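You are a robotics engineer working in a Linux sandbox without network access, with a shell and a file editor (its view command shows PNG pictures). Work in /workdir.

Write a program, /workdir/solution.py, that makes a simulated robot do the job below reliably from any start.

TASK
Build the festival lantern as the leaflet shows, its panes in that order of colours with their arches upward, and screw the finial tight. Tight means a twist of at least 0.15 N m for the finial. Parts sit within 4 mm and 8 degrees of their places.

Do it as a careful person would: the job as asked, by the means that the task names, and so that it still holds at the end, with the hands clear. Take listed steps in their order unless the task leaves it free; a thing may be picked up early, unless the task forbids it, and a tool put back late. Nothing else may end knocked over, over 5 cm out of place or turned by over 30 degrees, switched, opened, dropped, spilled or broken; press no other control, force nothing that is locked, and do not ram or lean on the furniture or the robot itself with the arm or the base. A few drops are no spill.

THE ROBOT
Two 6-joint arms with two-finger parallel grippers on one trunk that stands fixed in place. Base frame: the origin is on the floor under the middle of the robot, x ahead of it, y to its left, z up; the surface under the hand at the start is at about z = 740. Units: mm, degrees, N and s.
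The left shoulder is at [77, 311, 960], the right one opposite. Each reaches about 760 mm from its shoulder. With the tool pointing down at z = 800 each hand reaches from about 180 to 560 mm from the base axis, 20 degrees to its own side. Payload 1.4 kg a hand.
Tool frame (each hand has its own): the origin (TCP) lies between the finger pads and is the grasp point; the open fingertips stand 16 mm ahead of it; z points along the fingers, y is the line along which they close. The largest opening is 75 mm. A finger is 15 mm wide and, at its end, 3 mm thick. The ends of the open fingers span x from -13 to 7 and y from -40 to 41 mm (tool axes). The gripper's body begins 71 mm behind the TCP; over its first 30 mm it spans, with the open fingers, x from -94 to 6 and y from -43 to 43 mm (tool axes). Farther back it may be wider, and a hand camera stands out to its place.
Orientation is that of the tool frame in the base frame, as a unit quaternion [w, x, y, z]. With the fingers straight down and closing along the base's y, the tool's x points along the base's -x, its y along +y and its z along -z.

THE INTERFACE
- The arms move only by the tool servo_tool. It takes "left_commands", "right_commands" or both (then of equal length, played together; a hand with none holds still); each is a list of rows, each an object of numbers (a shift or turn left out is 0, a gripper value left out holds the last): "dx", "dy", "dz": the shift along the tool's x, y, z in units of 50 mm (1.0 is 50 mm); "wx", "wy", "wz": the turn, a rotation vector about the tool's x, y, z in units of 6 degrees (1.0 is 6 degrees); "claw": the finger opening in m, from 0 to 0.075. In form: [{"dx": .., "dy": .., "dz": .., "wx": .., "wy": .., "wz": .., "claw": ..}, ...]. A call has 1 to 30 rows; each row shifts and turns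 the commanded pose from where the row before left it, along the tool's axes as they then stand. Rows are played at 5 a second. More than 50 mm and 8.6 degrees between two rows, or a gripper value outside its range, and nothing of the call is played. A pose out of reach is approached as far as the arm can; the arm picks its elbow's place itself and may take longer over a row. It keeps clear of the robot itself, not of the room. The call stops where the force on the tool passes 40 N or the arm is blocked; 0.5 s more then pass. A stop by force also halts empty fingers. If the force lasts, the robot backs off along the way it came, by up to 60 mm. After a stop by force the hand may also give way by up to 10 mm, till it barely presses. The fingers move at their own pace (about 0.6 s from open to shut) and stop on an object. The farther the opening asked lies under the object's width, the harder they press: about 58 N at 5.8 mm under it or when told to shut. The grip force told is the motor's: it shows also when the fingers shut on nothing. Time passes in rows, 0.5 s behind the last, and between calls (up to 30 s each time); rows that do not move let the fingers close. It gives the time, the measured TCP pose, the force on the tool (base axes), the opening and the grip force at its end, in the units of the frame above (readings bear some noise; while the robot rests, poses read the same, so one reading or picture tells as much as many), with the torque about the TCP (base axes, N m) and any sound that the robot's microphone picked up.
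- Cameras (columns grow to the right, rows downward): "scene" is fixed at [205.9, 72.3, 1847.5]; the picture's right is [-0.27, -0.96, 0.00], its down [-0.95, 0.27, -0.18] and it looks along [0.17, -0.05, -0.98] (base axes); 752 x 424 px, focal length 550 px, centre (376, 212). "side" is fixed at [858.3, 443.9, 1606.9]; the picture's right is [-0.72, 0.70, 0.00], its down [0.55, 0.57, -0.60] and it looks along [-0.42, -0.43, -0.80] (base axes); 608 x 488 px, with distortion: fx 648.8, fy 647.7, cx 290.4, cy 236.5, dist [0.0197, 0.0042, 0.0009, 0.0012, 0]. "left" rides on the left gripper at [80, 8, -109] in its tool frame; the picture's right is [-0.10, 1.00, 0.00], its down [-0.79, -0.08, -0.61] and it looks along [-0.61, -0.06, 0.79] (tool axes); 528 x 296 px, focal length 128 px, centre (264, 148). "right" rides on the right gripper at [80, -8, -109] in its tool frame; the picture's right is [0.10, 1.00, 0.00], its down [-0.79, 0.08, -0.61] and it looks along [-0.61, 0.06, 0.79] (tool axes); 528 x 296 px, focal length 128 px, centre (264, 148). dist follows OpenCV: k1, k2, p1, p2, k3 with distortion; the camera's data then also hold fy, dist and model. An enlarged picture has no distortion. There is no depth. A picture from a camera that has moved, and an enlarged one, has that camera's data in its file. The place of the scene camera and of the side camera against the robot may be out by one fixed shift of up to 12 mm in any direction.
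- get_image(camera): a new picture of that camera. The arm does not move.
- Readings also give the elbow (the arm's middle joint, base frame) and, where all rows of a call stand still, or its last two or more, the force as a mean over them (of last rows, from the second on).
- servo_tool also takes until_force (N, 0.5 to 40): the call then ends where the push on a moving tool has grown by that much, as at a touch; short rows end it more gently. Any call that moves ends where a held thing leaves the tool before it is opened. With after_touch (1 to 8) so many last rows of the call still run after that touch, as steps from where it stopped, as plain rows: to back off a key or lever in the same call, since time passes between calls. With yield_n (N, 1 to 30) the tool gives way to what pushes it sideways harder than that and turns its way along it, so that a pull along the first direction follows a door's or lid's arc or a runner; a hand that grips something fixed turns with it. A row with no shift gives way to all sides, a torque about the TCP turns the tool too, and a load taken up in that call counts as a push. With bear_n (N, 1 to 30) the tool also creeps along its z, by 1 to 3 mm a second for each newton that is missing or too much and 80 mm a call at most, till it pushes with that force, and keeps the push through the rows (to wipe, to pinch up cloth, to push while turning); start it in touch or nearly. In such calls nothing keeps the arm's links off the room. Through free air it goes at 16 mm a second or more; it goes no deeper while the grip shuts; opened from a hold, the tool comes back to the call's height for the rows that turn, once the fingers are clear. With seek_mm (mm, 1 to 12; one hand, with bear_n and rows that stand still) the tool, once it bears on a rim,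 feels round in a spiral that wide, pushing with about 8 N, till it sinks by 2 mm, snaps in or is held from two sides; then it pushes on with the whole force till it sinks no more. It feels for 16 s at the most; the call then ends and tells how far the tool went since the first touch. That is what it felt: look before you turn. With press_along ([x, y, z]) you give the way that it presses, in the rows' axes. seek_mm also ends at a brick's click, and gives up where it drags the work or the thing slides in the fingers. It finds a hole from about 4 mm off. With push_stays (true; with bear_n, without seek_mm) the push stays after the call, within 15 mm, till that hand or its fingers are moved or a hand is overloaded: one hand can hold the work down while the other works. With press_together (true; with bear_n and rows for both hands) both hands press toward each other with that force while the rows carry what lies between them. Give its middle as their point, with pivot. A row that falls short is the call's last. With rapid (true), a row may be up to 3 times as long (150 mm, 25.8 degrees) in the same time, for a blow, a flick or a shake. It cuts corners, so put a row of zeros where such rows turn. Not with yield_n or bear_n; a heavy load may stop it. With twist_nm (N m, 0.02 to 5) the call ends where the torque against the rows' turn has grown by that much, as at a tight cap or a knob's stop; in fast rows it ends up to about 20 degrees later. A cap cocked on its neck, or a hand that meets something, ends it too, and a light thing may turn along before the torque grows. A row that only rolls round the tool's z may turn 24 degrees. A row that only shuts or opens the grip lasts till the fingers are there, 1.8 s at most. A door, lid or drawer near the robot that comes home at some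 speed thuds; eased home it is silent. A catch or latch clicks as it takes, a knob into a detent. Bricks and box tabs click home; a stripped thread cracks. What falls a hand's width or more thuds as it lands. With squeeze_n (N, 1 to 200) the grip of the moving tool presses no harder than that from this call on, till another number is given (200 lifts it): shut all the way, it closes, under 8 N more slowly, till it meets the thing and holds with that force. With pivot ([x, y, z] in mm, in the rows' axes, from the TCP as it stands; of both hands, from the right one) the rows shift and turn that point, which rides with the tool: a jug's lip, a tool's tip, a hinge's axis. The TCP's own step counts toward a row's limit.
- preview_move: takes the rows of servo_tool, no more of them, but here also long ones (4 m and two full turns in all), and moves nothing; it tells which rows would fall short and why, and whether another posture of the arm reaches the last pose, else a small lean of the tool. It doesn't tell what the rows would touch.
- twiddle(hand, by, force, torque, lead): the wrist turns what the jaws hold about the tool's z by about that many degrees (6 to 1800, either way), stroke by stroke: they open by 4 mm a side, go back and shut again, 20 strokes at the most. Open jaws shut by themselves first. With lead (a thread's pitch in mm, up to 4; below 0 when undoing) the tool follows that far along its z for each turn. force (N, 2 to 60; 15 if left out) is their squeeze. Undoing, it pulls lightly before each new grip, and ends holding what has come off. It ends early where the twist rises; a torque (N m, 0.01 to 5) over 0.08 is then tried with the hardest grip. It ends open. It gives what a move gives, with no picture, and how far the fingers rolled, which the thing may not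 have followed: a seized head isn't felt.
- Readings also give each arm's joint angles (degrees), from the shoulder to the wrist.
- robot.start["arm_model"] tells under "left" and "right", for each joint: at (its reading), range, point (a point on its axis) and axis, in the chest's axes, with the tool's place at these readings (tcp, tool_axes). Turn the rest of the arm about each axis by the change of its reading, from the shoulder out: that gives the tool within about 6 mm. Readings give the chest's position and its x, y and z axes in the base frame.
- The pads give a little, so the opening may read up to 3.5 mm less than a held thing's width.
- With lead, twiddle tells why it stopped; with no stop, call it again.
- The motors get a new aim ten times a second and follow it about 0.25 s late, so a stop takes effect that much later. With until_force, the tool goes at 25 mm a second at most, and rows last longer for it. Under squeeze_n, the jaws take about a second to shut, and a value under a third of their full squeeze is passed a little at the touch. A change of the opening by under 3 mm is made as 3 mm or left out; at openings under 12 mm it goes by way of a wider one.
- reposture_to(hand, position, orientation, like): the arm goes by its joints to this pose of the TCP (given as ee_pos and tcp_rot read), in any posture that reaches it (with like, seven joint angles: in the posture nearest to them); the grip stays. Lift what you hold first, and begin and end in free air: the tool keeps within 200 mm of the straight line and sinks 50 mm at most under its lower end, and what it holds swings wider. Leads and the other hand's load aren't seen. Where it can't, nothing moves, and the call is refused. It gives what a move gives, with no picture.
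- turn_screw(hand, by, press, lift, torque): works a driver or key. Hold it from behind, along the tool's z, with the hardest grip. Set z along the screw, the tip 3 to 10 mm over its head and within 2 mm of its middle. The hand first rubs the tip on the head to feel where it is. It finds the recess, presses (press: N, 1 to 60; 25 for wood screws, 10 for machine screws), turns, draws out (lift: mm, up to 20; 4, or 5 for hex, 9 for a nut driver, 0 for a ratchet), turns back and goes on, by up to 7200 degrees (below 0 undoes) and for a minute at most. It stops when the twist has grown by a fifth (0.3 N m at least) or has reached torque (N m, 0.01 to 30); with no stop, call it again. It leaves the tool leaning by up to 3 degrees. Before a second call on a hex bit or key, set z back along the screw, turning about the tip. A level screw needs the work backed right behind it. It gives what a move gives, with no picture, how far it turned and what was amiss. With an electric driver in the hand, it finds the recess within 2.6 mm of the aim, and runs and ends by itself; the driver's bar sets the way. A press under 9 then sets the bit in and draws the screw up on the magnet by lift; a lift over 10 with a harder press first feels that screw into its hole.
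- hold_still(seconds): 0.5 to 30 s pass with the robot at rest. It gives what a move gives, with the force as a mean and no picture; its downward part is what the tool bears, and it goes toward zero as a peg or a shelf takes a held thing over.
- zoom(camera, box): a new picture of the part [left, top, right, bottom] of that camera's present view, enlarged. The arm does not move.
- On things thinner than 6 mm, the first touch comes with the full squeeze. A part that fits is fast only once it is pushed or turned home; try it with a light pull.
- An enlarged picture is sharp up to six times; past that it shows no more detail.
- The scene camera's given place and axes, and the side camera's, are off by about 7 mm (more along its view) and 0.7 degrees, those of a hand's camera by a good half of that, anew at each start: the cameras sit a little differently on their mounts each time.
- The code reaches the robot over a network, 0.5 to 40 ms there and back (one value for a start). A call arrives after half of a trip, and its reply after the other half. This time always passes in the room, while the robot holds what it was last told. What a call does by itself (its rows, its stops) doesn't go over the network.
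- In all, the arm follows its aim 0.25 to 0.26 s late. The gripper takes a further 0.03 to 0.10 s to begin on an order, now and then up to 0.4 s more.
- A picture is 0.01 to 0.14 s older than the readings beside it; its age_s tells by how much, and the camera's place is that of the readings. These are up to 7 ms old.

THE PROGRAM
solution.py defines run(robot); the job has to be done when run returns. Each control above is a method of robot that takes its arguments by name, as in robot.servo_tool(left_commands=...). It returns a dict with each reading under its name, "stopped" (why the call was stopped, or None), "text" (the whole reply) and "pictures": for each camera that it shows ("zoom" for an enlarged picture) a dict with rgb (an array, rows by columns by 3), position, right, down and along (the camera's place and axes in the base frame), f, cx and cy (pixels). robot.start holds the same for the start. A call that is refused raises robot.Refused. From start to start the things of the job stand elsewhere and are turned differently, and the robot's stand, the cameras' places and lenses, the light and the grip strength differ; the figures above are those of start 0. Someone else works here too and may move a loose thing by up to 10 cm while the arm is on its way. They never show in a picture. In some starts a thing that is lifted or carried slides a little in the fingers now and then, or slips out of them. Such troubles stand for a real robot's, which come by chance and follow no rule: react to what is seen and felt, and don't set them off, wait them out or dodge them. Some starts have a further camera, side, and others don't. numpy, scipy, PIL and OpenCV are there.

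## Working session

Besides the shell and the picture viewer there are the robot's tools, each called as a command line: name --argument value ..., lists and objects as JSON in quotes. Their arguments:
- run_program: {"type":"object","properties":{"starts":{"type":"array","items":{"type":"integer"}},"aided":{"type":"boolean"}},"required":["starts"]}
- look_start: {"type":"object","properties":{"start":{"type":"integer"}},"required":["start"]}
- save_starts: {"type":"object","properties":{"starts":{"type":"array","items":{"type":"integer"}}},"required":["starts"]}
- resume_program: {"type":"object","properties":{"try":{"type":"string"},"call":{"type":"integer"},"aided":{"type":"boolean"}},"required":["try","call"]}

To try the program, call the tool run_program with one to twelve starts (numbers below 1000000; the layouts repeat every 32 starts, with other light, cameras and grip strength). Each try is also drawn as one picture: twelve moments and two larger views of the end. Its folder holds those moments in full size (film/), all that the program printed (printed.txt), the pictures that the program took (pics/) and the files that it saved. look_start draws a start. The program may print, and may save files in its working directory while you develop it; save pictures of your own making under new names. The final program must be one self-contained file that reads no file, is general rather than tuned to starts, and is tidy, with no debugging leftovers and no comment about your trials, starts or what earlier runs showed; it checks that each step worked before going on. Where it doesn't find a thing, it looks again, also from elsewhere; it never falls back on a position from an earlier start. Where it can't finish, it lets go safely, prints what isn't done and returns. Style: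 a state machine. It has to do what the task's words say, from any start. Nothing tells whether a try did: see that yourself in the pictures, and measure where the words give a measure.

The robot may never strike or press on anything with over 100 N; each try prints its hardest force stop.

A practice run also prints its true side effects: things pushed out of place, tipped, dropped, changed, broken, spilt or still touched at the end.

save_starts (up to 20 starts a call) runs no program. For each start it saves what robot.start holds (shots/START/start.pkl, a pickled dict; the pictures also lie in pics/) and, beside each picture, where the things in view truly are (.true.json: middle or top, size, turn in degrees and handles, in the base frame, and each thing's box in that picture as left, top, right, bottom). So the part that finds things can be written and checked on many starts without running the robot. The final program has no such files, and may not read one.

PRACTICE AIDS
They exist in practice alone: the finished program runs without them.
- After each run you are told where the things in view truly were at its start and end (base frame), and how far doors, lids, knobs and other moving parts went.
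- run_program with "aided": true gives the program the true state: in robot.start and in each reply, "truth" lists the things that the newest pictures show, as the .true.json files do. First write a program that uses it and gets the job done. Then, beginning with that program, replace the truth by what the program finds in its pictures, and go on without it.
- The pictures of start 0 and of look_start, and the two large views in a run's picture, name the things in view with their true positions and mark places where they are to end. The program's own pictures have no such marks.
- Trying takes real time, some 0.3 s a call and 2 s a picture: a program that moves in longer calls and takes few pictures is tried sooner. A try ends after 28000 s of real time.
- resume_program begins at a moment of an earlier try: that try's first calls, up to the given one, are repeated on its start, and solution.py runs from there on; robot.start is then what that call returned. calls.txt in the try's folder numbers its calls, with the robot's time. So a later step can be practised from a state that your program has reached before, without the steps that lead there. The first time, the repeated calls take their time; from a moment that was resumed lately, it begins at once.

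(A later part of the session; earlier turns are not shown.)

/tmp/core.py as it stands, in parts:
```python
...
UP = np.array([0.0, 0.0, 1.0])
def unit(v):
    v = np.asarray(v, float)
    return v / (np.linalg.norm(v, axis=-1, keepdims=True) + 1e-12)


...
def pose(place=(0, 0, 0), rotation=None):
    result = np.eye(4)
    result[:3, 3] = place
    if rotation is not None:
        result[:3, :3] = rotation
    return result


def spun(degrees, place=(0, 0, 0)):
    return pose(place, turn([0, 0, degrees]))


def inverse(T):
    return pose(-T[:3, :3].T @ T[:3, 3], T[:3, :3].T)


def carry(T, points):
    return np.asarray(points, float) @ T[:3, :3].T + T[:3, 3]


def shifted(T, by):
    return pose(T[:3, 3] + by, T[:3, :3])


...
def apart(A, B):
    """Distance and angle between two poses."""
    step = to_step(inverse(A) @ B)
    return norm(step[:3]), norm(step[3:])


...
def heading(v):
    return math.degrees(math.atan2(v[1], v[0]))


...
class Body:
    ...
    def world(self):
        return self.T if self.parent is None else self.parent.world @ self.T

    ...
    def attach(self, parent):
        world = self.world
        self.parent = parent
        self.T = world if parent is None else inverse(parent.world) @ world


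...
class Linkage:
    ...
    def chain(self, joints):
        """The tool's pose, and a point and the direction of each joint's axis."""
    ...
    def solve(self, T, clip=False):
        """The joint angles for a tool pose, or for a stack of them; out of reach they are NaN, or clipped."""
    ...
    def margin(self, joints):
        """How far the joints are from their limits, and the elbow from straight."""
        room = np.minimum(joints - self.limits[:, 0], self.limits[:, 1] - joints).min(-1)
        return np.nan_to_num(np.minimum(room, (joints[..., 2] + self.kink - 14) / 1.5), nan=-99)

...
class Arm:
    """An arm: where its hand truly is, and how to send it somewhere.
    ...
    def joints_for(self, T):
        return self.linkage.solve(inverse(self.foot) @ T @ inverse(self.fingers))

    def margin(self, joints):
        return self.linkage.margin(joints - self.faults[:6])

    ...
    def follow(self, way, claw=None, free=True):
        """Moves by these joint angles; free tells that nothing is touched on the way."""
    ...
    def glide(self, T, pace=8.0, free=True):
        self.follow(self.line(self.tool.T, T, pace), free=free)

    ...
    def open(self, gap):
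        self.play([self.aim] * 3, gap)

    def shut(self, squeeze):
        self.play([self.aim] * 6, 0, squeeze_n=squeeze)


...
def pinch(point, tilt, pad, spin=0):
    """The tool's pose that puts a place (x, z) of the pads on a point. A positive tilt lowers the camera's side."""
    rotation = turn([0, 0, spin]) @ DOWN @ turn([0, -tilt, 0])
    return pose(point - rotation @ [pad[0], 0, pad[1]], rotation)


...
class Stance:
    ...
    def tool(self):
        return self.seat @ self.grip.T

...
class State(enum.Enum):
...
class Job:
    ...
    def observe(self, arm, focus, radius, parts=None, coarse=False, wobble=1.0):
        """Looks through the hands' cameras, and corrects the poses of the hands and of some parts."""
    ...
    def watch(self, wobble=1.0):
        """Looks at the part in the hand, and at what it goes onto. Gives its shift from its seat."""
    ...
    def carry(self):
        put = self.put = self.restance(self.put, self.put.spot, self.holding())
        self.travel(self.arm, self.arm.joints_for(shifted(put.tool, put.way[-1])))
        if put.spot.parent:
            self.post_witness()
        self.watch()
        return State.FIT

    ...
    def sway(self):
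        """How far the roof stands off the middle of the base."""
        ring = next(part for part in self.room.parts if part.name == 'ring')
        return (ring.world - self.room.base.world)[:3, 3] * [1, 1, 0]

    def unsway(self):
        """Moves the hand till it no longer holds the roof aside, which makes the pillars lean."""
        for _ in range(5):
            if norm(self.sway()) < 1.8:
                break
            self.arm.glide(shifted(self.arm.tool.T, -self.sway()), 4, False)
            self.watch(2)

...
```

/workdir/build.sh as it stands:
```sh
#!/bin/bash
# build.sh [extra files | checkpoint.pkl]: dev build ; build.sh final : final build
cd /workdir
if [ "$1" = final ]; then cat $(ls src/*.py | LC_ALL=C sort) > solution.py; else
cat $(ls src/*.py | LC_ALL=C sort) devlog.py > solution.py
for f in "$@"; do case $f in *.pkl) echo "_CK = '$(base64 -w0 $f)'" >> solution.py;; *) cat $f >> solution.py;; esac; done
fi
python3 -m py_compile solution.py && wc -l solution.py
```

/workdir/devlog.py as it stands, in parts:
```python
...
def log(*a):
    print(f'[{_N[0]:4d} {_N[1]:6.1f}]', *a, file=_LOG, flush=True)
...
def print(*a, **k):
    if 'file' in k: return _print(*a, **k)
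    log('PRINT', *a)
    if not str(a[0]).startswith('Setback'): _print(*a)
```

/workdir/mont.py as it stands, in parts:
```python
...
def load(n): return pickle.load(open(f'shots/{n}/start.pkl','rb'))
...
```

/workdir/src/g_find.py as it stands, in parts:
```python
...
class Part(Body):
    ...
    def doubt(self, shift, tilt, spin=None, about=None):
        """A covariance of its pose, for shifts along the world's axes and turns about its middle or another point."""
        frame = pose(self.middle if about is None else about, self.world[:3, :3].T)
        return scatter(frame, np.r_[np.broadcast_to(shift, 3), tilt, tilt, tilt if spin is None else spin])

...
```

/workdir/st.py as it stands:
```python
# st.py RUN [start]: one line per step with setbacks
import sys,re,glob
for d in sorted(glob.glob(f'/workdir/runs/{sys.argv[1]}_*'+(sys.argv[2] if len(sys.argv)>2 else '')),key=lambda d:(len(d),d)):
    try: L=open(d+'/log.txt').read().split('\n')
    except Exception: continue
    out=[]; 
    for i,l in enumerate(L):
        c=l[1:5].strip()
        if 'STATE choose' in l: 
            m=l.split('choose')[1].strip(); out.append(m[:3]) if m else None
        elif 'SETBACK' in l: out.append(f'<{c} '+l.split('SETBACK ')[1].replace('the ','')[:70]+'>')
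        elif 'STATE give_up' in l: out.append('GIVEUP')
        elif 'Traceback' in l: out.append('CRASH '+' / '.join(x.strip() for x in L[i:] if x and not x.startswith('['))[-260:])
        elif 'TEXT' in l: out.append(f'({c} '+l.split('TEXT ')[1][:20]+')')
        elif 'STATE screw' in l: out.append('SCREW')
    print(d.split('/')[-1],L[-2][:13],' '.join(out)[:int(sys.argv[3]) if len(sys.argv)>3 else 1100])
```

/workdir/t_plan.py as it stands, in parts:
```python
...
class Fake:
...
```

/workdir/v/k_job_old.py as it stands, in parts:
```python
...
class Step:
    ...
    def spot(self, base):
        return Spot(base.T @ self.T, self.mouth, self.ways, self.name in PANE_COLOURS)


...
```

```bash
cd /workdir && python3 st.py 031 1 900; grep "LAB\|range" runs/031_start1/log.txt | sed 's/  */ /g' | cut -c1-230 | head -50
```

```text
031_start1 [1363 1119.9] dom <930 carry right arm was stopped: stopped in row 5 (right hand): held thing> bea
[1027 845.3] LAB entry dome [ 1. 0. 156.] y-31 t0 ring [ 0. 0. 112.] y90 t0 seen [ 0.63 -0.41 201.92] F [ 0.1 0.1 -0.3] M [ 0.02 0.02 -0.01] gap 24.4
[1031 846.9] LAB down -2 dome [ 1. 0. 156.] y-31 t0 ring [ 0. 0. 112.] y90 t0 seen [ 0.61 -0.3 201.55] F [1.2 0.1 0.5] M [-0.04 0. -0.02] gap 24.4
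[1035 848.6] LAB down -4 dome [ 2. 1. 157.] y-31 t1 ring [ 1. 1. 112.] y90 t0 seen [ 2.9 0.82 201.29] F [-0.6 -0.2 1.2] M [ 0.02 -0.05 0.02] gap 24.4
[1035 848.6] range -30 90
[1039 852.0] LAB first -60.0 dome [ 4. 3. 157.] y-58 t0 ring [ 2. 2. 112.] y88 t0 seen [ 4.68 1.31 200.94] F [-1.8 -2.4 -1.7] M [ 0. 0.02 -0.02] gap 24.4
[1047 855.8] LAB open dome [ 2. 2. 156.] y-57 t0 ring [ 1. 1. 112.] y90 t0 seen [ 1.8 0.96 200.64] F [-0.7 -1.7 -0.6] M [ 0. 0.02 -0.02] gap 36.4
[1062 866.9] LAB shut dome [ 1. 1. 156.] y-57 t0 ring [ 1. 1. 112.] y90 t0 seen [ 1.07 1.26 200.75] F [-0.1 -0.7 1.2] M [-0.01 0. -0.04] gap 24.8
[1068 873.3] LAB turned -120.0 dome [ 1. 2. 157.] y-79 t0 ring [ 1. 1. 112.] y90 t0 seen [ 3.27 0.13 200.78] F [-1.2 -1.1 -0.1] M [0.03 0.01 0.04] gap 24.8
[1072 876.1] LAB open dome [ 1. 1. 156.] y-79 t0 ring [ 1. 1. 112.] y90 t0 seen [ 1.84 -0.93 200.37] F [-0.1 0.7 1.1] M [ 0. -0.01 0. ] gap 35.6
[1089 889.0] LAB shut dome [ 1. 1. 156.] y-79 t0 ring [ 1. 1. 112.] y90 t0 seen [ 0.76 0.62 200.46] F [-1.1 0. 0.3] M [ 0.05 -0.03 0.04] gap 24.8
[1095 894.5] LAB turned -120.0 dome [ 1. 3. 156.] y-93 t0 ring [ 1. 2. 112.] y89 t0 seen [ 2.94 0.56 200.27] F [-1.3 -2.5 0.3] M [ 0.03 -0.07 -0.01] gap 24.8
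[1099 897.5] LAB open dome [ 0. 2. 156.] y-92 t0 ring [ 1. 1. 112.] y89 t0 seen [ 1.78 -0.07 200.23] F [ 0.8 1.7 -0.4] M [-0.01 0.01 -0.05] gap 35.6
[1112 908.4] LAB shut dome [ 0. 2. 156.] y-92 t0 ring [ 1. 1. 112.] y89 t0 seen [ 0.14 1.34 200.07] F [0.7 0.1 1. ] M [ 0. 0.04 -0.03] gap 24.8
[1116 913.8] LAB turned -120.0 dome [ 0. 3. 156.] y-100 t0 ring [ 1. 2. 112.] y87 t0 seen [ 1.17 1.04 199.95] F [-0.7 -2.2 0.5] M [ 0.03 -0.05 0. ] gap 24.8
[1120 915.7] LAB open dome [ -1. 0. 156.] y-97 t0 ring [ 0. 0. 112.] y90 t0 seen [ -0.61 -0.49 199.65] F [-0.6 -2.7 -0.3] M [-0.01 0. 0. ] gap 35.6
[1141 929.6] LAB shut dome [ 0. 0. 156.] y-98 t0 ring [ 1. 0. 112.] y90 t0 seen [ -0.98 0.35 199.76] F [-0.9 -1.1 -0.3] M [-0.01 -0.02 -0.01] gap 24.8
[1145 935.0] LAB turned -120.0 dome [ 0. 2. 156.] y-100 t0 ring [ 0. 1. 112.] y89 t0 seen [ 1.17 -0.16 199.58] F [-0.2 -1.1 0.5] M [-0.1 0.02 0.03] gap 24.8
[1149 936.9] LAB open dome [ 0. 2. 156.] y-99 t0 ring [ 1. 1. 112.] y90 t0 seen [ 0.9 0.34 199.35] F [0.4 0.6 0.2] M [-0.03 -0.02 0.02] gap 35.6
[1166 949.8] LAB shut dome [ 0. 1. 156.] y-100 t0 ring [ 1. 1. 112.] y90 t0 seen [ -0.39 0.99 199.76] F [1. 0.9 0.4] M [ 0.02 -0.01 0.02] gap 24.8
[1172 955.2] LAB turned -120.0 dome [ 0. 2. 156.] y-166 t0 ring [ 1. 1. 112.] y90 t0 seen [ 1.48 0.01 199.42] F [-0.3 -2. -0.5] M [-0.02 -0.01 -0.02] gap 24.8
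[1176 958.0] LAB open dome [ 0. 2. 156.] y-166 t0 ring [ 1. 1. 112.] y90 t0 seen [ 1.04 0.25 199.42] F [0.2 0.6 1. ] M [ 0. 0.03 -0.04] gap 36.0
[1189 969.0] LAB shut dome [ 0. 1. 156.] y-166 t0 ring [ 1. 1. 112.] y90 t0 seen [ -0.68 1.21 199.51] F [0.9 0.8 0.7] M [0. 0.07 0.01] gap 24.8
[1195 974.4] LAB turned -120.0 dome [ -1. 2. 156.] y96 t0 ring [ 0. 1. 112.] y89 t0 seen [ 1.11 0.46 199.46] F [-0.3 -2. 0.2] M [ 0.01 -0.06 0. ] gap 24.8
[1199 977.1] LAB open dome [ 0. 2. 156.] y96 t0 ring [ 0. 1. 112.] y89 t0 seen [ 0.59 0.48 199.35] F [-1.2 -1.4 -0.4] M [0. 0. 0.01] gap 36.0
[1212 987.7] LAB shut dome [ 0. 1. 156.] y96 t0 ring [ 0. 1. 112.] y89 t0 seen [ -0.49 0.69 199.53] F [ 0.1 0.2 -0.6] M [-0.02 -0.01 0.02] gap 24.8
[1216 993.0] LAB turned -120.0 dome [ -1. 3. 157.] y84 t0 ring [ 0. 2. 112.] y87 t0 seen [ 0.21 1.16 199.15] F [-1.1 -2.5 -0.3] M [0.01 0. 0.05] gap 24.8
[1220 994.8] LAB open dome [ -1. 2. 156.] y85 t0 ring [ 0. 1. 112.] y90 t0 seen [ -0.5 0.79 198.93] F [ 0.3 -0.8 -0.9] M [ 0.03 -0.02 -0.02] gap 36.0
[1233 1005.5] LAB shut dome [ 0. 1. 156.] y85 t0 ring [ 0. 1. 112.] y90 t0 seen [ -0.73 1.42 198.9 ] F [-0.3 -0.1 -0.9] M [ 0.04 -0.05 -0.01] gap 24.8
[1237 1010.9] LAB turned -120.0 dome [ 0. 2. 156.] y81 t0 ring [ 0. 1. 112.] y89 t0 seen [ 0.41 0.19 198.71] F [-2.1 -3.3 0.1] M [-0.04 -0.04 0.03] gap 24.8
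[1241 1012.9] LAB open dome [ 0. 2. 156.] y81 t0 ring [ 1. 1. 112.] y89 t0 seen [ 0.81 0.29 198.71] F [0.8 1.4 0.9] M [-0.01 0.02 -0.01] gap 35.6
[1254 1023.8] LAB shut dome [ 1. 2. 156.] y81 t0 ring [ 1. 1. 112.] y89 t0 seen [ -0.19 1.92 198.5 ] F [ 0.5 -0.2 -0.2] M [0.04 0. 0.02] gap 24.8
[1258 1029.2] LAB turned -120.0 dome [ 2. 2. 156.] y79 t0 ring [ 2. 1. 112.] y88 t0 seen [ 2.79 0.14 198.4 ] F [-0.9 -1.2 1.4] M [-0.09 0.02 0.02] gap 24.8
[1262 1031.1] LAB open dome [ 1. 2. 156.] y80 t0 ring [ 1. 1. 112.] y89 t0 seen [ 1.31 0.4 198.31] F [-1. -0.5 0. ] M [ 0. -0.02 0. ] gap 35.6
[1275 1042.0] LAB shut dome [ 1. 2. 156.] y80 t0 ring [ 1. 1. 112.] y90 t0 seen [ 0.64 1.02 198.37] F [ 1. -0.1 0.3] M [ 0.02 -0.06 -0.02] gap 24.8
[1279 1047.4] LAB turned -120.0 dome [ 1. 2. 156.] y78 t0 ring [ 1. 1. 112.] y88 t0 seen [ 1.39 0.88 197.95] F [-0.4 -1.9 0.5] M [ 0.03 -0.04 0.04] gap 24.8
[1283 1049.3] LAB open dome [ 1. 2. 156.] y79 t0 ring [ 1. 1. 112.] y89 t0 seen [ 0.48 1.18 197.85] F [ 1.2 0.5 -0.3] M [0. 0. 0.] gap 36.0
[1296 1060.1] LAB shut dome [ 1. 2. 156.] y79 t0 ring [ 1. 1. 112.] y89 t0 seen [ 0.72 1.76 198.09] F [-0.4 -0.1 -0.2] M [-0.01 0. 0.03] gap 24.8
[1300 1065.4] LAB turned -120.0 dome [ 3. 2. 156.] y77 t0 ring [ 2. 1. 112.] y88 t0 seen [ 3.32 0.61 197.75] F [-1.1 -2. 0. ] M [-0.03 -0.03 -0.01] gap 24.8
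[1304 1067.3] LAB open dome [ 1. 2. 156.] y79 t0 ring [ 1. 1. 112.] y89 t0 seen [ 1.5 0.56 197.61] F [-0.6 -0.3 -0.1] M [-0.02 0.02 0.02] gap 36.0
[1317 1078.1] LAB shut dome [ 2. 0. 156.] y79 t0 ring [ 1. 1. 112.] y90 t0 seen [ 1.2 0.48 198.08] F [-0.7 0.1 -0.3] M [0.01 0.01 0.01] gap 25.2
[1321 1083.5] LAB turned -120.0 dome [ 1. 2. 156.] y67 t0 ring [ 1. 1. 112.] y89 t0 seen [ 1.6 1.02 197.63] F [-0.7 -2.2 -0.2] M [-0.02 -0.04 0. ] gap 24.8
[1325 1085.2] LAB open dome [ 1. 2. 156.] y67 t0 ring [ 1. 1. 112.] y90 t0 seen [ 1.16 0.93 197.31] F [-0.2 0.8 0. ] M [-0.01 -0.03 0. ] gap 36.0
[1338 1096.2] LAB shut dome [ 1. 2. 156.] y67 t0 ring [ 1. 1. 112.] y90 t0 seen [ 0.34 1.74 197.48] F [-1. 1.4 0.6] M [ 0.02 -0.02 -0.01] gap 25.2
[1342 1101.7] LAB turned -120.0 dome [ 0. 3. 156.] y11 t0 ring [ 0. 2. 112.] y89 t0 seen [ 0.6 1.15 197.46] F [-0.3 -1.6 -0.3] M [-0.01 -0.03 0. ] gap 25.2
[1346 1103.6] LAB open dome [ 0. 0. 156.] y12 t0 ring [ 1. 1. 112.] y89 t0 seen [ -0.22 -0.45 197.14] F [0.7 1.9 0.3] M [-0.02 0.01 0.02] gap 36.0
[1359 1114.5] LAB shut dome [ 1. 0. 156.] y12 t0 ring [ 1. 1. 112.] y89 t0 seen [ 0.1 -0.11 197.35] F [ 0.2 -0.9 0.4] M [ 0. -0.01 -0.01] gap 25.2
[1363 1119.9] LAB turned -120.0 dome [ 2. 2. 157.] y4 t0 ring [ 2. 1. 112.] y87 t0 seen [ 2.73 0.22 197. ] F [-1.4 -1. 0.5] M [ 0.02 -0.07 0.03] gap 24.8
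```

```bash
cd /workdir && cat > x4.py <<'EOF'

_KD = []
_note = Arm.note
def _nt(self, reply):
    _note(self, reply)
    self.raw = np.array(reply[self.side + '_joint angles'])
Arm.note = _nt
def _tr(tag):
    t = _TRUTH[0]; t = t['things'] if isinstance(t, dict) else t; job = _JOB[0]; a = job.arm
    d = {x['name'].split()[-1]: x for x in t}
    _KD.append(dict(tag=tag, aim=a.linkage.solve(a.aim, True), read=a.linkage.solve(a.read, True), F=a.force, M=a.torque, side=a.side)); _pickle.dump(_KD, open('kd.pkl', 'wb'))
    r = (job.part.world - a.tool.T)[:3, 3] / 1000
    log('LAB', tag, *[f"{k[0]} {(np.array(d[k]['centre']) - job.O)[:2]} y{d[k]['yaw']:.0f}" for k in ('dome', 'ring') if k in d], 'seen', job.part.world[:3, 3], 'F', a.force, f'Mz {a.torque[2] - np.cross(r, a.force)[2]:.2f}')
def _screw(self):
    arm, part, dome = self.arm, self.part, self.put.spot.parent
    def hand(az, z, tilt=50): return pose(dome.world[:3, 3] * [1, 1, 0] + z * UP) @ spun(az) @ pinch(8 * UP, tilt, (0.8, 12.5))
    def arc(T, by, extra, free):
        c = pose(dome.world[:3, 3]); n = math.ceil(abs(by) / 6)
        way = [shifted(c @ spun(by * (k + 1) / n) @ inverse(c) @ T, extra) for k in range(n)]
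        q = arm.joints_for(np.array(way)); ok = np.cumprod(arm.margin(q) > 4).astype(bool)
        arm.follow(list(q[ok]), free=free); return ok.sum() * by / n
    def look():
        self.observe(arm, part.centre, 45, {part: part.doubt((0.4, 0.4, 1), 2), dome: dome.doubt((0.7, 0.7, 0.1), 0.1), dome.parent: dome.parent.doubt((0.7, 0.7, 0.1), 0.1)}, wobble=2)
    def aim(T, n=3): arm.follow([arm.joints_for(T)] * n, free=False)
    def regrip(squeeze):
        self.unsway()
        arm.load = None; part.attach(dome); arm.open(36); look()
        z = part.world[2, 3]
        arm.glide(hand(heading(arm.tool.T[:3, 2]), z)); arc(arm.tool.T, hi - heading(arm.tool.T[:3, 2]), 0 * UP, True); look()
        for _ in range(3):
            arm.glide(hand(hi, part.world[2, 3])); look()
            if apart(arm.tool.T, hand(hi, part.world[2, 3]))[0] < 1.5: break
        arm.shut(squeeze); part.attach(arm.tool); arm.load = part
    az = np.arange(-180, 180, 3); q = arm.joints_for(np.array([hand(a, 197) for a in az])); az = az[arm.margin(q) > 6]; hi, lo = az.max(), az.min(); hi = min(hi, lo + 126)
    out = unit(-carry(arm.foot, arm.linkage.root) * [1, 1, 0]); push = -4 * UP - 2 * out
    turned = arc(arm.tool.T, -120, push, False); self.watch(2); _tr(f'first {turned}')
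    for k in range(34):
        if part.world[2, 3] < 193.9: break
        z = part.world[2, 3]; aim(shifted(arm.tool.T, -self.sway()), 1)
        regrip(25)
        turned = arc(hand(hi, part.world[2, 3]), lo - hi, push, False); self.watch(2); _tr(f'run {k}')
    aim(arm.tool.T, 1)
    for N in (6, 10, 14, 20, 26, 32):
        regrip(45); self.watch(2); z = part.world[2, 3]; extra = np.zeros(3); a = hi; _tr(f'N={N}')
        def T(): return pose(z * UP + extra) @ spun(a) @ pinch(8 * UP, 50, (0.8, 12.5))
        for _ in range(14):
            if arm.force[2] > N - 1: break
            extra += (-UP - 0.5 * out) * min(4, (N - arm.force[2]) / 1.0); aim(T()); self.watch(2); _tr(f'press {extra.round(1)}'); extra -= 0.7 * dome.world[:3, 3] * [1, 1, 0]
        for _ in range(9):
            arc(shifted(T(), -extra), -12, extra, False); a -= 12; aim(T()); self.watch(2); _tr(f'turn {hi - a} {extra.round(1)}'); extra -= 0.5 * dome.world[:3, 3] * [1, 1, 0]
        for _ in range(4):
            a += 2; aim(T()); self.watch(2); _tr('back')
            if arm.torque[2] < 0.08: break
        while extra[2] < -1:
            extra *= max(0, 1 + 5 / extra[2]); aim(T(), 1)
        self.watch(2); _tr('eased')
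    regrip(20); arm.open(45)
    return State.END
Job.screw = _screw
EOF
./build.sh runs/027_start1/ck0913_choose.pkl x4.py
```

```text
2086 solution.py
```

resume_program --try "027_start1" --call 913 --aided true

```text
start 1: the program ran to its end; ended at 1864 s after 1485 calls; force stops 0; side effects: lantern dome is still touched; picture: runs/032_start1/film.png
truly, at the start (base frame, mm): lantern pillar middle [365.0, 165.0, 802.0], turned -90.0 degrees; lantern pane middle [365.0, 292.0, 792.0], turned -90.0 degrees; lantern pillar middle [440.0, 165.0, 802.0], turned -90.0 degrees; lantern pane middle [440.0, 372.0, 792.0], turned -90.0 degrees; lantern pillar middle [515.0, 165.0, 802.0], turned -90.0 degrees; lantern pane middle [440.0, 292.0, 792.0], turned -90.0 degrees; lantern pillar middle [365.0, 220.0, 802.0], turned -90.0 degrees; lantern pane middle [515.0, 372.0, 792.0], turned -90.0 degrees; lantern pillar middle [440.0, 220.0, 802.0], turned -90.0 degrees; lantern pane middle [515.0, 292.0, 792.0], turned -90.0 degrees; lantern pillar middle [515.0, 220.0, 802.0], turned -90.0 degrees; lantern pane middle [365.0, 372.0, 792.0], turned -90.0 degrees; candle holder middle [267.0, -12.0, 757.0], turned 91.0 degrees; battery candle middle [245.0, -304.0, 770.0], turned -90.0 degrees; roof ring middle [519.0, -204.0, 755.0], turned 5.0 degrees; lantern dome middle [474.0, -363.0, 794.0], turned -86.0 degrees
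truly, at the end (base frame, mm): lantern pillar middle [524.0, -18.0, 819.0], turned -139.0 degrees; lantern pane middle [365.0, 292.0, 792.0], turned -90.0 degrees; lantern pillar middle [527.0, 48.0, 819.0], turned -116.0 degrees; lantern pillar middle [470.0, 83.0, 819.0], turned -121.0 degrees; lantern pane middle [452.0, 352.0, 772.0], turned -1.0 degrees; lantern pillar middle [466.0, -49.0, 819.0], turned -155.0 degrees; lantern pane middle [491.0, -29.0, 808.0], turned -152.0 degrees; lantern pillar middle [410.0, -14.0, 819.0], turned -136.0 degrees; lantern pane middle [515.0, 292.0, 792.0], turned -90.0 degrees; lantern pillar middle [412.0, 52.0, 819.0], turned -99.0 degrees; lantern pane middle [438.0, -27.0, 809.0], turned 148.0 degrees; candle holder middle [465.0, 21.0, 773.0], turned 139.0 degrees; battery candle middle [466.0, 21.0, 799.0], turned -164.0 degrees; roof ring middle [471.0, 14.0, 862.0], turned 88.0 degrees; lantern dome middle [471.0, 13.0, 906.0], turned 41.0 degrees; finial bead middle [471.0, 13.0, 936.0], turned -14.0 degrees
Not done: finial
```

```bash
cd /workdir && python3 st.py 032 1 900; grep "LAB" runs/032_start1/log.txt | sed 's/  */ /g; s/\[ /[/g; s/\. / /g; s/LAB //' | cut -d']' -f2- | cut -c1-150 | awk '!/run [0-9]*[13579] /' | head -75
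```

```text
032_start1 [2389 1862.1] dom bea GIVEUP
 first -60.0 d [1 -1.] y-31 r [0 0.] y90 seen [1.16 -1.2 201.68] F [0.7 -1.8 -0.4] Mz -0.01
 run 0 d [2 0.] y-35 r [1 0.] y90 seen [2.68 -1.17 200.69] F [2.4 2.1 2.8] Mz -0.00
 run 2 d [1 1.] y-44 r [1 0.] y89 seen [2.55 -0.85 200.28] F [-1.3 -3.2 -0.8] Mz 0.02
 run 4 d [2 0.] y-51 r [2 -1.] y88 seen [3.58 -0.92 199.34] F [1 2.1 4.8] Mz 0.00
 run 6 d [3 0.] y-56 r [2 0.] y89 seen [3.9 -1.28 198.69] F [0.2 1.6 5.6] Mz 0.03
 run 8 d [4 -1.] y-65 r [3 0.] y88 seen [4.84 -2.15 197.99] F [0.2 -1.7 0 ] Mz 0.05
 run 10 d [1 1.] y-73 r [1 0.] y89 seen [2.31 -0.43 197.41] F [-1.7 -3.1 -0.3] Mz 0.05
 run 12 d [5 0.] y-77 r [4 -1.] y87 seen [5.89 -0.64 196.76] F [-2.1 -2.4 1 ] Mz 0.07
 run 14 d [3 0.] y-82 r [2 0.] y89 seen [3.96 -0.87 195.93] F [1.6 3.2 2.7] Mz -0.04
 run 16 d [3 -1.] y-88 r [2 0.] y90 seen [4.13 -2.16 195.42] F [-1.9 -1.9 0.5] Mz 0.03
 run 18 d [5 -1.] y109 r [4 -1.] y84 seen [6.31 -2.32 195.47] F [-1.7 -1.3 0.3] Mz 0.02
 run 20 d [5 -1.] y-131 r [4 -1.] y84 seen [5.89 -1.34 195.44] F [0.6 1.7 4.4] Mz 0.06
 run 22 d [6 -1.] y-10 r [5 -1.] y84 seen [6.69 -2.22 195.36] F [-2.1 -1.5 1.2] Mz 0.09
 run 24 d [5 0.] y102 r [4 0.] y84 seen [5.94 -0.85 195.63] F [-1.1 -1.5 1.2] Mz 0.06
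 run 26 d [4 -1.] y-144 r [3 -1.] y83 seen [4.84 -1.17 195.54] F [0.4 1.9 5.2] Mz 0.09
 run 28 d [4 0.] y-37 r [3 -1.] y85 seen [4.76 -1.14 195.6 ] F [-0.9 -3.4 -0.7] Mz 0.05
 run 30 d [5 -1.] y80 r [4 0.] y83 seen [5.2 -0.89 195.64] F [-0.1 2.9 5.1] Mz 0.07
 run 32 d [4 1.] y-167 r [3 0.] y86 seen [4.18 -0.03 195.48] F [-1.7 -1.7 0.7] Mz 0.06
 N=6 d [2 2.] y68 r [2 1.] y89 seen [1.41 2.11 195.4 ] F [-0.5 -0.2 0.1] Mz -0.00
 press [-1.5 -1.3 -4 ] d [2 2.] y68 r [2 1.] y89 seen [0.5 1.46 195.6 ] F [1.5 0.4 2.9] Mz 0.02
 press [-3.7 -3.2 -7.1] d [0 1.] y68 r [1 0.] y89 seen [-0.32 1.33 195.5 ] F [1.5 1.4 3.1] Mz 0.03
 press [-5.3 -4.6 -10 ] d [-1 1.] y68 r [0 1.] y89 seen [-0.85 1.96 195.22] F [2.1 0.2 6.1] Mz 0.00
 turn 12 [-5.3 -4.9 -10 ] d [-3 2.] y56 r [-2 2.] y84 seen [-1.99 2.49 195.31] F [0 -1.2 3.4] Mz 0.06
 turn 24 [-4.3 -5.4 -10 ] d [-1 1.] y44 r [0 2.] y82 seen [-1.23 0.94 195.39] F [0.4 -0.3 4.5] Mz 0.03
 turn 36 [-3.8 -5.9 -10 ] d [1 1.] y32 r [1 1.] y82 seen [0.52 0.45 195.53] F [0.7 -0.1 5.6] Mz 0.08
 turn 48 [-4.2 -6.3 -10 ] d [1 0.] y20 r [1 1.] y82 seen [0.36 -0.5 195.28] F [-0.1 0 4.1] Mz 0.05
 turn 60 [-4.7 -6.2 -10 ] d [2 -2.] y8 r [1 -1.] y83 seen [1.04 -1.85 195.74] F [-0.1 -0.1 4.3] Mz 0.05
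 turn 72 [-5.4 -5.4 -10 ] d [2 -2.] y-4 r [1 -2.] y82 seen [1.81 -2.49 195.49] F [0.6 -0.4 4.1] Mz 0.12
 turn 84 [-6.4 -4.3 -10 ] d [1 -2.] y-17 r [0 -1.] y82 seen [1.22 -2.04 195.47] F [1 0.8 4.6] Mz 0.09
 turn 96 [-7.2 -3.5 -10 ] d [0 -2.] y-29 r [0 -2.] y82 seen [0.35 -2.46 195.52] F [0.8 0.9 6 ] Mz 0.09
 turn 108 [-7.5 -2.4 -10 ] d [0 -3.] y-41 r [0 -2.] y81 seen [-0.1 -2.96 195.45] F [0.8 -0.5 5.6] Mz 0.12
 back d [0 -2.] y-39 r [-1 -2.] y83 seen [-0.56 -2.71 195.48] F [0.7 0.2 4.3] Mz 0.07
 eased d [0 0.] y-39 r [1 0.] y89 seen [0.57 -0.27 195.48] F [-0.8 -1.4 -0.2] Mz 0.01
 N=10 d [1 1.] y-38 r [2 1.] y89 seen [-0.26 1.79 195.09] F [-0.2 -0.2 2.2] Mz -0.04
 press [-1.5 -1.3 -4 ] d [1 1.] y-38 r [1 1.] y90 seen [-0.47 2.81 195.07] F [1.3 -0.7 4.1] Mz 0.00
 press [-3.4 -3.1 -8 ] d [0 2.] y-37 r [1 1.] y90 seen [-0.92 3.13 195.16] F [0.9 1.2 5.2] Mz -0.05
 press [-4.9 -5.1 -12 ] d [-1 2.] y-37 r [0 2.] y90 seen [-1.18 4.15 195.27] F [1.2 -0.7 6.4] Mz -0.04
 press [-6 -7.4 -15.6] d [-1 3.] y-36 r [0 2.] y91 seen [-1.32 4.45 195.29] F [1.6 -0.1 10.7] Mz -0.03
 turn 12 [-5.6 -8.8 -15.6] d [-2 3.] y-43 r [-1 3.] y84 seen [-0.9 5.27 195.49] F [-0.5 -1 8.6] Mz 0.10
 turn 24 [-5 -9.9 -15.6] d [1 1.] y-54 r [1 2.] y82 seen [1.75 3.33 195.51] F [-1.3 -0.7 6.1] Mz 0.07
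 turn 36 [-5.5 -10.5 -15.6] d [2 0.] y-66 r [2 1.] y82 seen [3.35 2.44 195.62] F [-0.3 -1.5 4.8] Mz 0.12
 turn 48 [-6.5 -10.6 -15.6] d [3 -1.] y-78 r [2 0.] y81 seen [4.22 0.85 195.77] F [-0.1 1 5.3] Mz 0.09
 turn 60 [-7.8 -10.1 -15.6] d [2 -1.] y-90 r [1 -1.] y81 seen [4.3 0.06 195.91] F [0.8 1.1 5.7] Mz 0.08
 turn 72 [-8.9 -9.4 -15.6] d [3 -2.] y-102 r [1 -2.] y81 seen [3.68 -1.35 195.91] F [-0.4 0.3 5 ] Mz 0.10
 turn 84 [-10.2 -8.5 -15.6] d [3 -1.] y-114 r [2 -2.] y80 seen [3.97 -1.36 195.81] F [1.4 1.2 7.7] Mz 0.14
 turn 96 [-11.6 -7.8 -15.6] d [2 -3.] y-126 r [1 -3.] y80 seen [2.97 -3.35 196.09] F [0.7 -0.2 9 ] Mz 0.15
 turn 108 [-12.6 -6.3 -15.6] d [1 -4.] y-137 r [1 -3.] y79 seen [2.58 -4.37 196.01] F [0.6 -0.1 8 ] Mz 0.11
 back d [0 -4.] y-135 r [0 -3.] y81 seen [1.39 -4.06 195.96] F [1.4 1.2 8.4] Mz 0.07
 back d [0 -4.] y-133 r [-1 -3.] y83 seen [0.86 -3.98 195.9 ] F [1.1 1.1 7.4] Mz 0.05
 eased d [2 0.] y-133 r [1 0.] y84 seen [3.56 -0.81 196 ] F [-0.8 -1.3 0.5] Mz 0.05
 N=14 d [2 0.] y-128 r [1 0.] y89 seen [1.42 -0.29 195.56] F [1.3 0.3 0.4] Mz 0.00
 press [-1.5 -1.3 -4 ] d [1 -1.] y-128 r [0 0.] y89 seen [0.49 -0.54 195.56] F [1.5 1.3 3.1] Mz -0.01
 press [-3.8 -1.9 -8 ] d [0 0.] y-128 r [0 0.] y90 seen [-0.07 0.53 195.44] F [0.1 -1.6 4.9] Mz 0.00
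 press [-5.7 -2.9 -12 ] d [-2 2.] y-128 r [-2 2.] y90 seen [-1.31 2.54 195.25] F [1.2 0.3 7.1] Mz 0.04
 press [-6.7 -4.9 -16 ] d [-3 4.] y-127 r [-3 4.] y91 seen [-1.78 4.03 195.36] F [1.9 -0.1 9.2] Mz 0.02
 press [-7.1 -7.8 -20 ] d [-2 4.] y-127 r [-2 4.] y91 seen [-1.38 4.45 195.19] F [-0.5 -1.3 10.9] Mz -0.02
 press [-7.4 -10.9 -23.1] d [-1 3.] y-127 r [-2 3.] y91 seen [-0.93 3.65 195.21] F [0.8 -1.7 11.9] Mz -0.05
 press [-7.7 -13.3 -25.2] d [-1 3.] y-127 r [-1 3.] y91 seen [-0.68 3.23 195.23] F [2.2 -1 14.1] Mz -0.03
 turn 12 [-7.3 -14.7 -25.2] d [0 1.] y-129 r [0 1.] y88 seen [0.62 2.73 195.2 ] F [0.1 -0.5 12.9] Mz 0.12
 turn 24 [-7.3 -15.2 -25.2] d [3 1.] y-140 r [2 1.] y82 seen [3.13 2.5 195.52] F [-0.5 0.6 9.9] Mz 0.10
 turn 36 [-8.5 -15.5 -25.2] d [2 -1.] y-152 r [2 0.] y81 seen [1.83 -2.16 195.57] F [-0.2 0.4 8.6] Mz 0.11
 turn 48 [-9.5 -14.7 -25.2] d [3 -1.] y-163 r [2 -1.] y80 seen [2.77 -2.29 195.83] F [1 1 7.4] Mz 0.12
 turn 60 [-11 -13.9 -25.2] d [2 -1.] y-175 r [2 -2.] y81 seen [2.38 -2.09 195.36] F [0.4 0.2 7.6] Mz 0.12
 turn 72 [-12.4 -13 -25.2] d [2 -2.] y173 r [1 -2.] y80 seen [2.06 -2.43 195.36] F [0.8 0.7 6.5] Mz 0.10
 turn 84 [-13.5 -11.8 -25.2] d [1 -2.] y161 r [0 -2.] y80 seen [1.58 -1.71 195.65] F [0.4 0.4 8.3] Mz 0.12
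 turn 96 [-14.2 -10.9 -25.2] d [1 -2.] y149 r [0 -2.] y79 seen [1.35 -2.17 195.85] F [1.7 0.3 11.7] Mz 0.14
 turn 108 [-14.8 -9.7 -25.2] d [1 -3.] y139 r [0 -3.] y78 seen [1.64 -3.64 195.79] F [1.8 0.5 13.7] Mz 0.19
 back d [0 -4.] y141 r [-1 -3.] y80 seen [0.23 -4.38 195.74] F [1 0.8 11.4] Mz 0.08
 back d [0 -5.] y142 r [-1 -4.] y82 seen [0.23 -4.47 195.69] F [0.6 1.1 10.3] Mz 0.11
 back d [0 -5.] y144 r [-1 -4.] y83 seen [-0.22 -3.88 195.67] F [1.1 0.4 11.6] Mz 0.04
 eased d [0 1.] y145 r [-2 0.] y86 seen [0.51 1.33 196.46] F [-0.1 0.1 0.8] Mz 0.02
 N=20 d [0 -1.] y146 r [0 0.] y89 seen [-1.39 -0.46 195.62] F [-0.3 0.4 0.4] Mz 0.01
 press [-1.5 -1.3 -4 ] d [0 0.] y146 r [1 0.] y89 seen [-1.13 -0.5 195.4 ] F [1.6 -0.6 2.6] Mz 0.02
 press [-2.7 -2.1 -8 ] d [0 0.] y147 r [1 1.] y89 seen [-1.09 0.31 195.4 ] F [0.2 -1.3 6 ] Mz -0.03
 press [-3.9 -3.5 -12 ] d [-1 1.] y147 r [0 2.] y89 seen [-1.26 0.48 195.32] F [1.2 -1.2 7.8] Mz -0.00
```

```bash
cd /workdir; grep "LAB\|SETBACK\|TEXT\|STOPPED" runs/032_start1/log.txt | sed 's/  */ /g; s/\[ /[/g; s/\. / /g; s/LAB //' | cut -d']' -f2- | cut -c1-130 | sed -n '/N=20/,$p' | awk '!/press/ || NR%3==0' | head -70; tail -12 runs/032_start1/log.txt | cut -c1-150
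```

```text
 N=20 d [0 -1.] y146 r [0 0.] y89 seen [-1.39 -0.46 195.62] F [-0.3 0.4 0.4] Mz 0.01
 press [-2.7 -2.1 -8 ] d [0 0.] y147 r [1 1.] y89 seen [-1.09 0.31 195.4 ] F [0.2 -1.3 6 ] Mz -0.03
 press [-5.8 -9 -20 ] d [-1 4.] y148 r [0 5.] y90 seen [-0.82 2.32 195.45] F [-0.2 -2 11.1] Mz -0.05
 press [-8.7 -18.6 -31.8] d [-1 3.] y149 r [0 4.] y91 seen [-0.73 1.31 195.31] F [-0.3 -1.4 15.3] Mz -0.10
 press [-9.1 -25.3 -38.9] d [-1 2.] y148 r [0 2.] y90 seen [-1.13 -0.18 195.36] F [0.8 0.6 19.1] Mz -0.14
 turn 12 [-8 -26.3 -38.9] d [0 1.] y147 r [1 1.] y89 seen [-0.67 -0.65 195.58] F [-2.5 -0.9 17 ] Mz 0.01
 turn 24 [-7.5 -26.7 -38.9] d [3 1.] y138 r [4 1.] y81 seen [2.23 -0.59 195.94] F [-1.4 -0.4 14.8] Mz 0.16
 turn 36 [-8.7 -27.1 -38.9] d [6 -2.] y126 r [5 -1.] y80 seen [5.05 -2.12 195.86] F [-0.9 0 12.2] Mz 0.17
 turn 48 [-11.3 -26.6 -38.9] d [6 -2.] y114 r [5 -2.] y79 seen [4.97 -2.87 195.18] F [-2 0.6 9.8] Mz 0.16
 turn 60 [-13.9 -25.7 -38.9] d [6 -3.] y102 r [5 -3.] y79 seen [5.77 -2.56 195.61] F [-1.4 1.4 10.4] Mz 0.16
 turn 72 [-16.8 -24.5 -38.9] d [5 -3.] y90 r [4 -3.] y79 seen [4.33 -3.38 195.37] F [-1.1 2 10.5] Mz 0.18
 turn 84 [-19.2 -23 -38.9] d [4 -5.] y78 r [3 -4.] y78 seen [4.13 -4.62 195.58] F [-0.3 2 11.7] Mz 0.14
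 turn 96 [-21.4 -20.8 -38.9] d [3 -5.] y66 r [2 -4.] y77 seen [3.15 -4.4 195.88] F [0.1 0.6 15.5] Mz 0.19
 turn 108 [-23 -18.6 -38.9] d [2 -5.] y56 r [1 -5.] y76 seen [3.13 -4.82 196.09] F [-0.6 1.2 17.1] Mz 0.28
 back d [2 -6.] y57 r [1 -5.] y78 seen [2.23 -5.12 196.27] F [-0.6 0.2 16.2] Mz 0.14
 back d [2 -7.] y58 r [1 -6.] y79 seen [1.65 -5.72 196.32] F [1.1 1.5 14.9] Mz 0.13
 back d [1 -7.] y60 r [0 -7.] y81 seen [0.68 -6.1 196.18] F [0.6 0.7 15.5] Mz 0.06
 eased d [-1 1.] y61 r [-3 -1.] y84 seen [0.16 2.13 200.75] F [-0.3 -0.7 -0.2] Mz 0.04
 N=26 d [1 -1.] y60 r [0 0.] y88 seen [-0.79 0.17 195.37] F [-1.1 -0.4 -0.5] Mz 0.01
 press [-1.5 -1.3 -4 ] d [0 0.] y60 r [0 1.] y88 seen [-0.9 0.44 195.49] F [1 0.1 2.4] Mz 0.07
 press [-4.8 -8.2 -16 ] d [-1 3.] y61 r [-1 3.] y89 seen [-1.06 2.06 195.44] F [1.3 -1 11.1] Mz -0.02
 press [-8.1 -16.5 -28 ] d [-1 2.] y61 r [-1 2.] y89 seen [-0.24 0.44 195.42] F [2.8 -0.6 15.6] Mz -0.06
 press [-11.5 -24 -40 ] d [0 2.] y61 r [-1 3.] y89 seen [0.53 0.38 195.45] F [0.7 -2.7 20.8] Mz -0.05
 press [-14.2 -31.3 -50.1] d [0 2.] y61 r [0 2.] y89 seen [1.34 -0.94 195.9 ] F [1.1 -0.1 24.2] Mz -0.05
 turn 12 [-13.9 -34.2 -51.9] d [0 1.] y61 r [0 1.] y88 seen [1.9 -2.99 195.84] F [-0.7 0.1 22.1] Mz 0.01
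 turn 24 [-14 -34.8 -51.9] d [1 1.] y60 r [1 2.] y88 seen [1.24 -2.93 195.35] F [-3.5 -1.2 20.3] Mz 0.06
 turn 36 [-14.4 -35.4 -51.9] d [7 -1.] y55 r [6 -1.] y83 seen [5.54 -3.44 195.27] F [-1.5 0.4 16.9] Mz 0.11
 turn 48 [-17.1 -35.2 -51.9] d [7 -3.] y48 r [6 -2.] y80 seen [5.63 -4.46 195.17] F [-1.5 -0.3 14.3] Mz 0.16
 turn 60 [-20.3 -34.1 -51.9] d [7 -3.] y44 r [6 -3.] y79 seen [5.56 -4.23 195.11] F [-1.1 1.4 12.7] Mz 0.19
 turn 72 [-23.6 -32.8 -51.9] d [6 -4.] y37 r [5 -3.] y78 seen [5.2 -3.84 195.04] F [-1.3 1.9 13.7] Mz 0.20
 turn 84 [-26.6 -31.2 -51.9] d [6 -5.] y32 r [5 -5.] y77 seen [4.66 -5.09 195.21] F [-0.3 2.6 15.9] Mz 0.19
[2389 1862.1] STATE recover finial
[2389 1862.1] STATE recover finial
[2389 1862.1] PRINT Setback: row 1 steps farther than a row can; nothing moved
[2389 1862.1] STATE recover finial
[2389 1862.1] STATE recover finial
[2389 1862.1] PRINT Setback: row 1 steps farther than a row can; nothing moved
[2389 1862.1] STATE recover finial
[2389 1862.1] STATE recover finial
[2389 1862.1] PRINT Setback: row 1 steps farther than a row can; nothing moved
[2389 1862.1] STATE give_up finial
[2389 1862.1] PRINT Not done: finial
[2389 1862.1] END cpu 248.85285129
```

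```bash
cd /workdir && cat > /tmp/k.py <<'EOF'
from t_plan import *
D=pickle.load(open('runs/032_start1/kd.pkl','rb')); r=Fake(1); a=Arm(r,'right'); L=a.linkage
X=[];Y=[]
for d in D:
    T,p,ax=L.chain(d['read']); tau=(np.cross(ax,T[:3,3]-p)@d['F'])/1000+ax@d['M']; X.append(tau); Y.append(d['read']-d['aim'])
X=np.array(X);Y=np.array(Y)
for j in range(6):
    A=np.c_[X[:,j],np.ones(len(X))]; c=np.linalg.lstsq(A,Y[:,j],rcond=None)[0]; print(j,'deg/Nm',c,'K',57.3/c[0],'res',(Y[:,j]-A@c).std().round(3),'tau range',X[:,j].min().round(2),X[:,j].max().round(2))
for d,x,y in list(zip(D,X,Y))[-32::3]: print(d['tag'][:10],d['read'].round(),x,y)
EOF
python3 /tmp/k.py 2>&1 | cut -c1-200; cp /tmp/k.py t_k.py
```

```text
0 deg/Nm [0.09 0.09] K 606.4094407670221 res 0.15 tau range -1.35 1.38
1 deg/Nm [0.18 0.36] K 320.17261134769245 res 0.36 tau range -11.17 0.34
2 deg/Nm [ 0.06 -1.07] K 1037.2330764536239 res 0.703 tau range -8.39 0.7
3 deg/Nm [ 3.5  -0.34] K 16.383191475872845 res 1.255 tau range -3.02 0.74
4 deg/Nm [4.34 0.13] K 13.210314950938734 res 0.539 tau range -2.3 1.31
5 deg/Nm [6.37 0.11] K 8.988932919196946 res 0.492 tau range -0.4 0.41
turn 48 [- [ 36.  14. 113.  -9.  79.  -7.] [ 1.05 -4.95 -3.99 -1.84 -0.58 -0.02] [ 0.48 -0.67 -1.44 -8.18 -2.41 -0.5 ]
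turn 84 [- [ 47.  17. 107.  -1. 118.  23.] [ 1.04 -5.48 -4.89 -2.02  0.23 -0.37] [ 0.22 -0.6  -1.69 -8.55  1.68 -2.83]
back [ 52.  27.  90.  24. 138.  52.] [ 0.41 -7.48 -5.51 -1.54  1.31 -0.26] [ 0.01 -0.84 -1.77 -7.53  6.54 -1.29]
eased [ 50.  30.  79.  36. 130.  46.] [-0.14 -0.    0.14  0.07  0.1  -0.03] [ 0.08  0.25 -1.04 -0.3   0.9   0.56]
press [-3. [ 28.  32.  76.  40.  44. -55.] [-0.55 -2.63 -2.05 -0.54 -0.35  0.09] [ 0.13 -0.2  -0.93 -0.66 -1.03  1.08]
press [ -5 [ 27.  31.  81.  34.  41. -55.] [-0.57 -4.91 -3.15 -0.55 -0.92  0.24] [ 0.03 -0.77 -0.97 -3.57 -3.73  1.79]
press [ -9 [ 27.  29.  84.  30.  39. -55.] [-1.28 -8.29 -6.32 -1.78 -1.34  0.17] [ 0.2  -1.11 -1.61 -5.09 -5.28  2.24]
press [-12 [ 26.  28.  89.  25.  37. -56.] [ -0.81 -10.51  -7.55  -1.95  -2.06   0.3 ] [ 0.18 -1.58 -1.34 -8.16 -7.65  2.58]
press [-14 [ 25.  28.  91.  22.  34. -57.] [ -0.13 -10.57  -7.56  -2.04  -2.3    0.23] [  0.1   -1.54  -1.38 -10.1   -9.83   2.03]
turn 36 [- [ 32.  15. 115. -13.  65. -17.] [ 0.76 -8.04 -6.62 -2.9  -1.01  0.38] [  0.36  -1.11  -1.47 -11.23  -4.85   1.6 ]
turn 72 [- [ 43.  13. 116. -14. 105.  12.] [ 1.38 -6.7  -5.95 -2.81 -0.21 -0.25] [  0.43  -0.55  -1.9  -10.96  -0.47  -1.53]
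```

```bash
cd /workdir; grep -n "N=6" -B12 runs/032_start1/log.txt | grep "obs[0-9]" | cut -c1-40; ls runs/032_start1/pics | sed -n '1,3p;400,403p'; python3 - <<'EOF'
import cv2,numpy as np,re
L=open('/workdir/runs/032_start1/log.txt').read()
i=L.index('LAB N=6'); ns=[int(x) for x in re.findall(r'obs(\d+)',L[:i])][-5:]
print(ns)
ims=[cv2.imread(f'/workdir/runs/032_start1/o{n:03d}.jpg') for n in (ns[0],ns[-2])]
cv2.imwrite('/tmp/t.png',np.vstack([cv2.resize(np.hstack([im[20:280,640:940],im[20:280,1170:1470]]),None,fx=2.4,fy=2.4,interpolation=cv2.INTER_CUBIC) for im in ims]))
EOF
```

```text
1061-[1823 1538.2]  obs442 r tcp [  1.82
1066-[1827 1540.9]  obs443 r tcp [  1.98
1000_zoom.json
1000_zoom.png
1002_right.json
1300_zoom.png
1301_zoom.json
1301_zoom.png
1302_zoom.json
[439, 440, 441, 442, 443]
```

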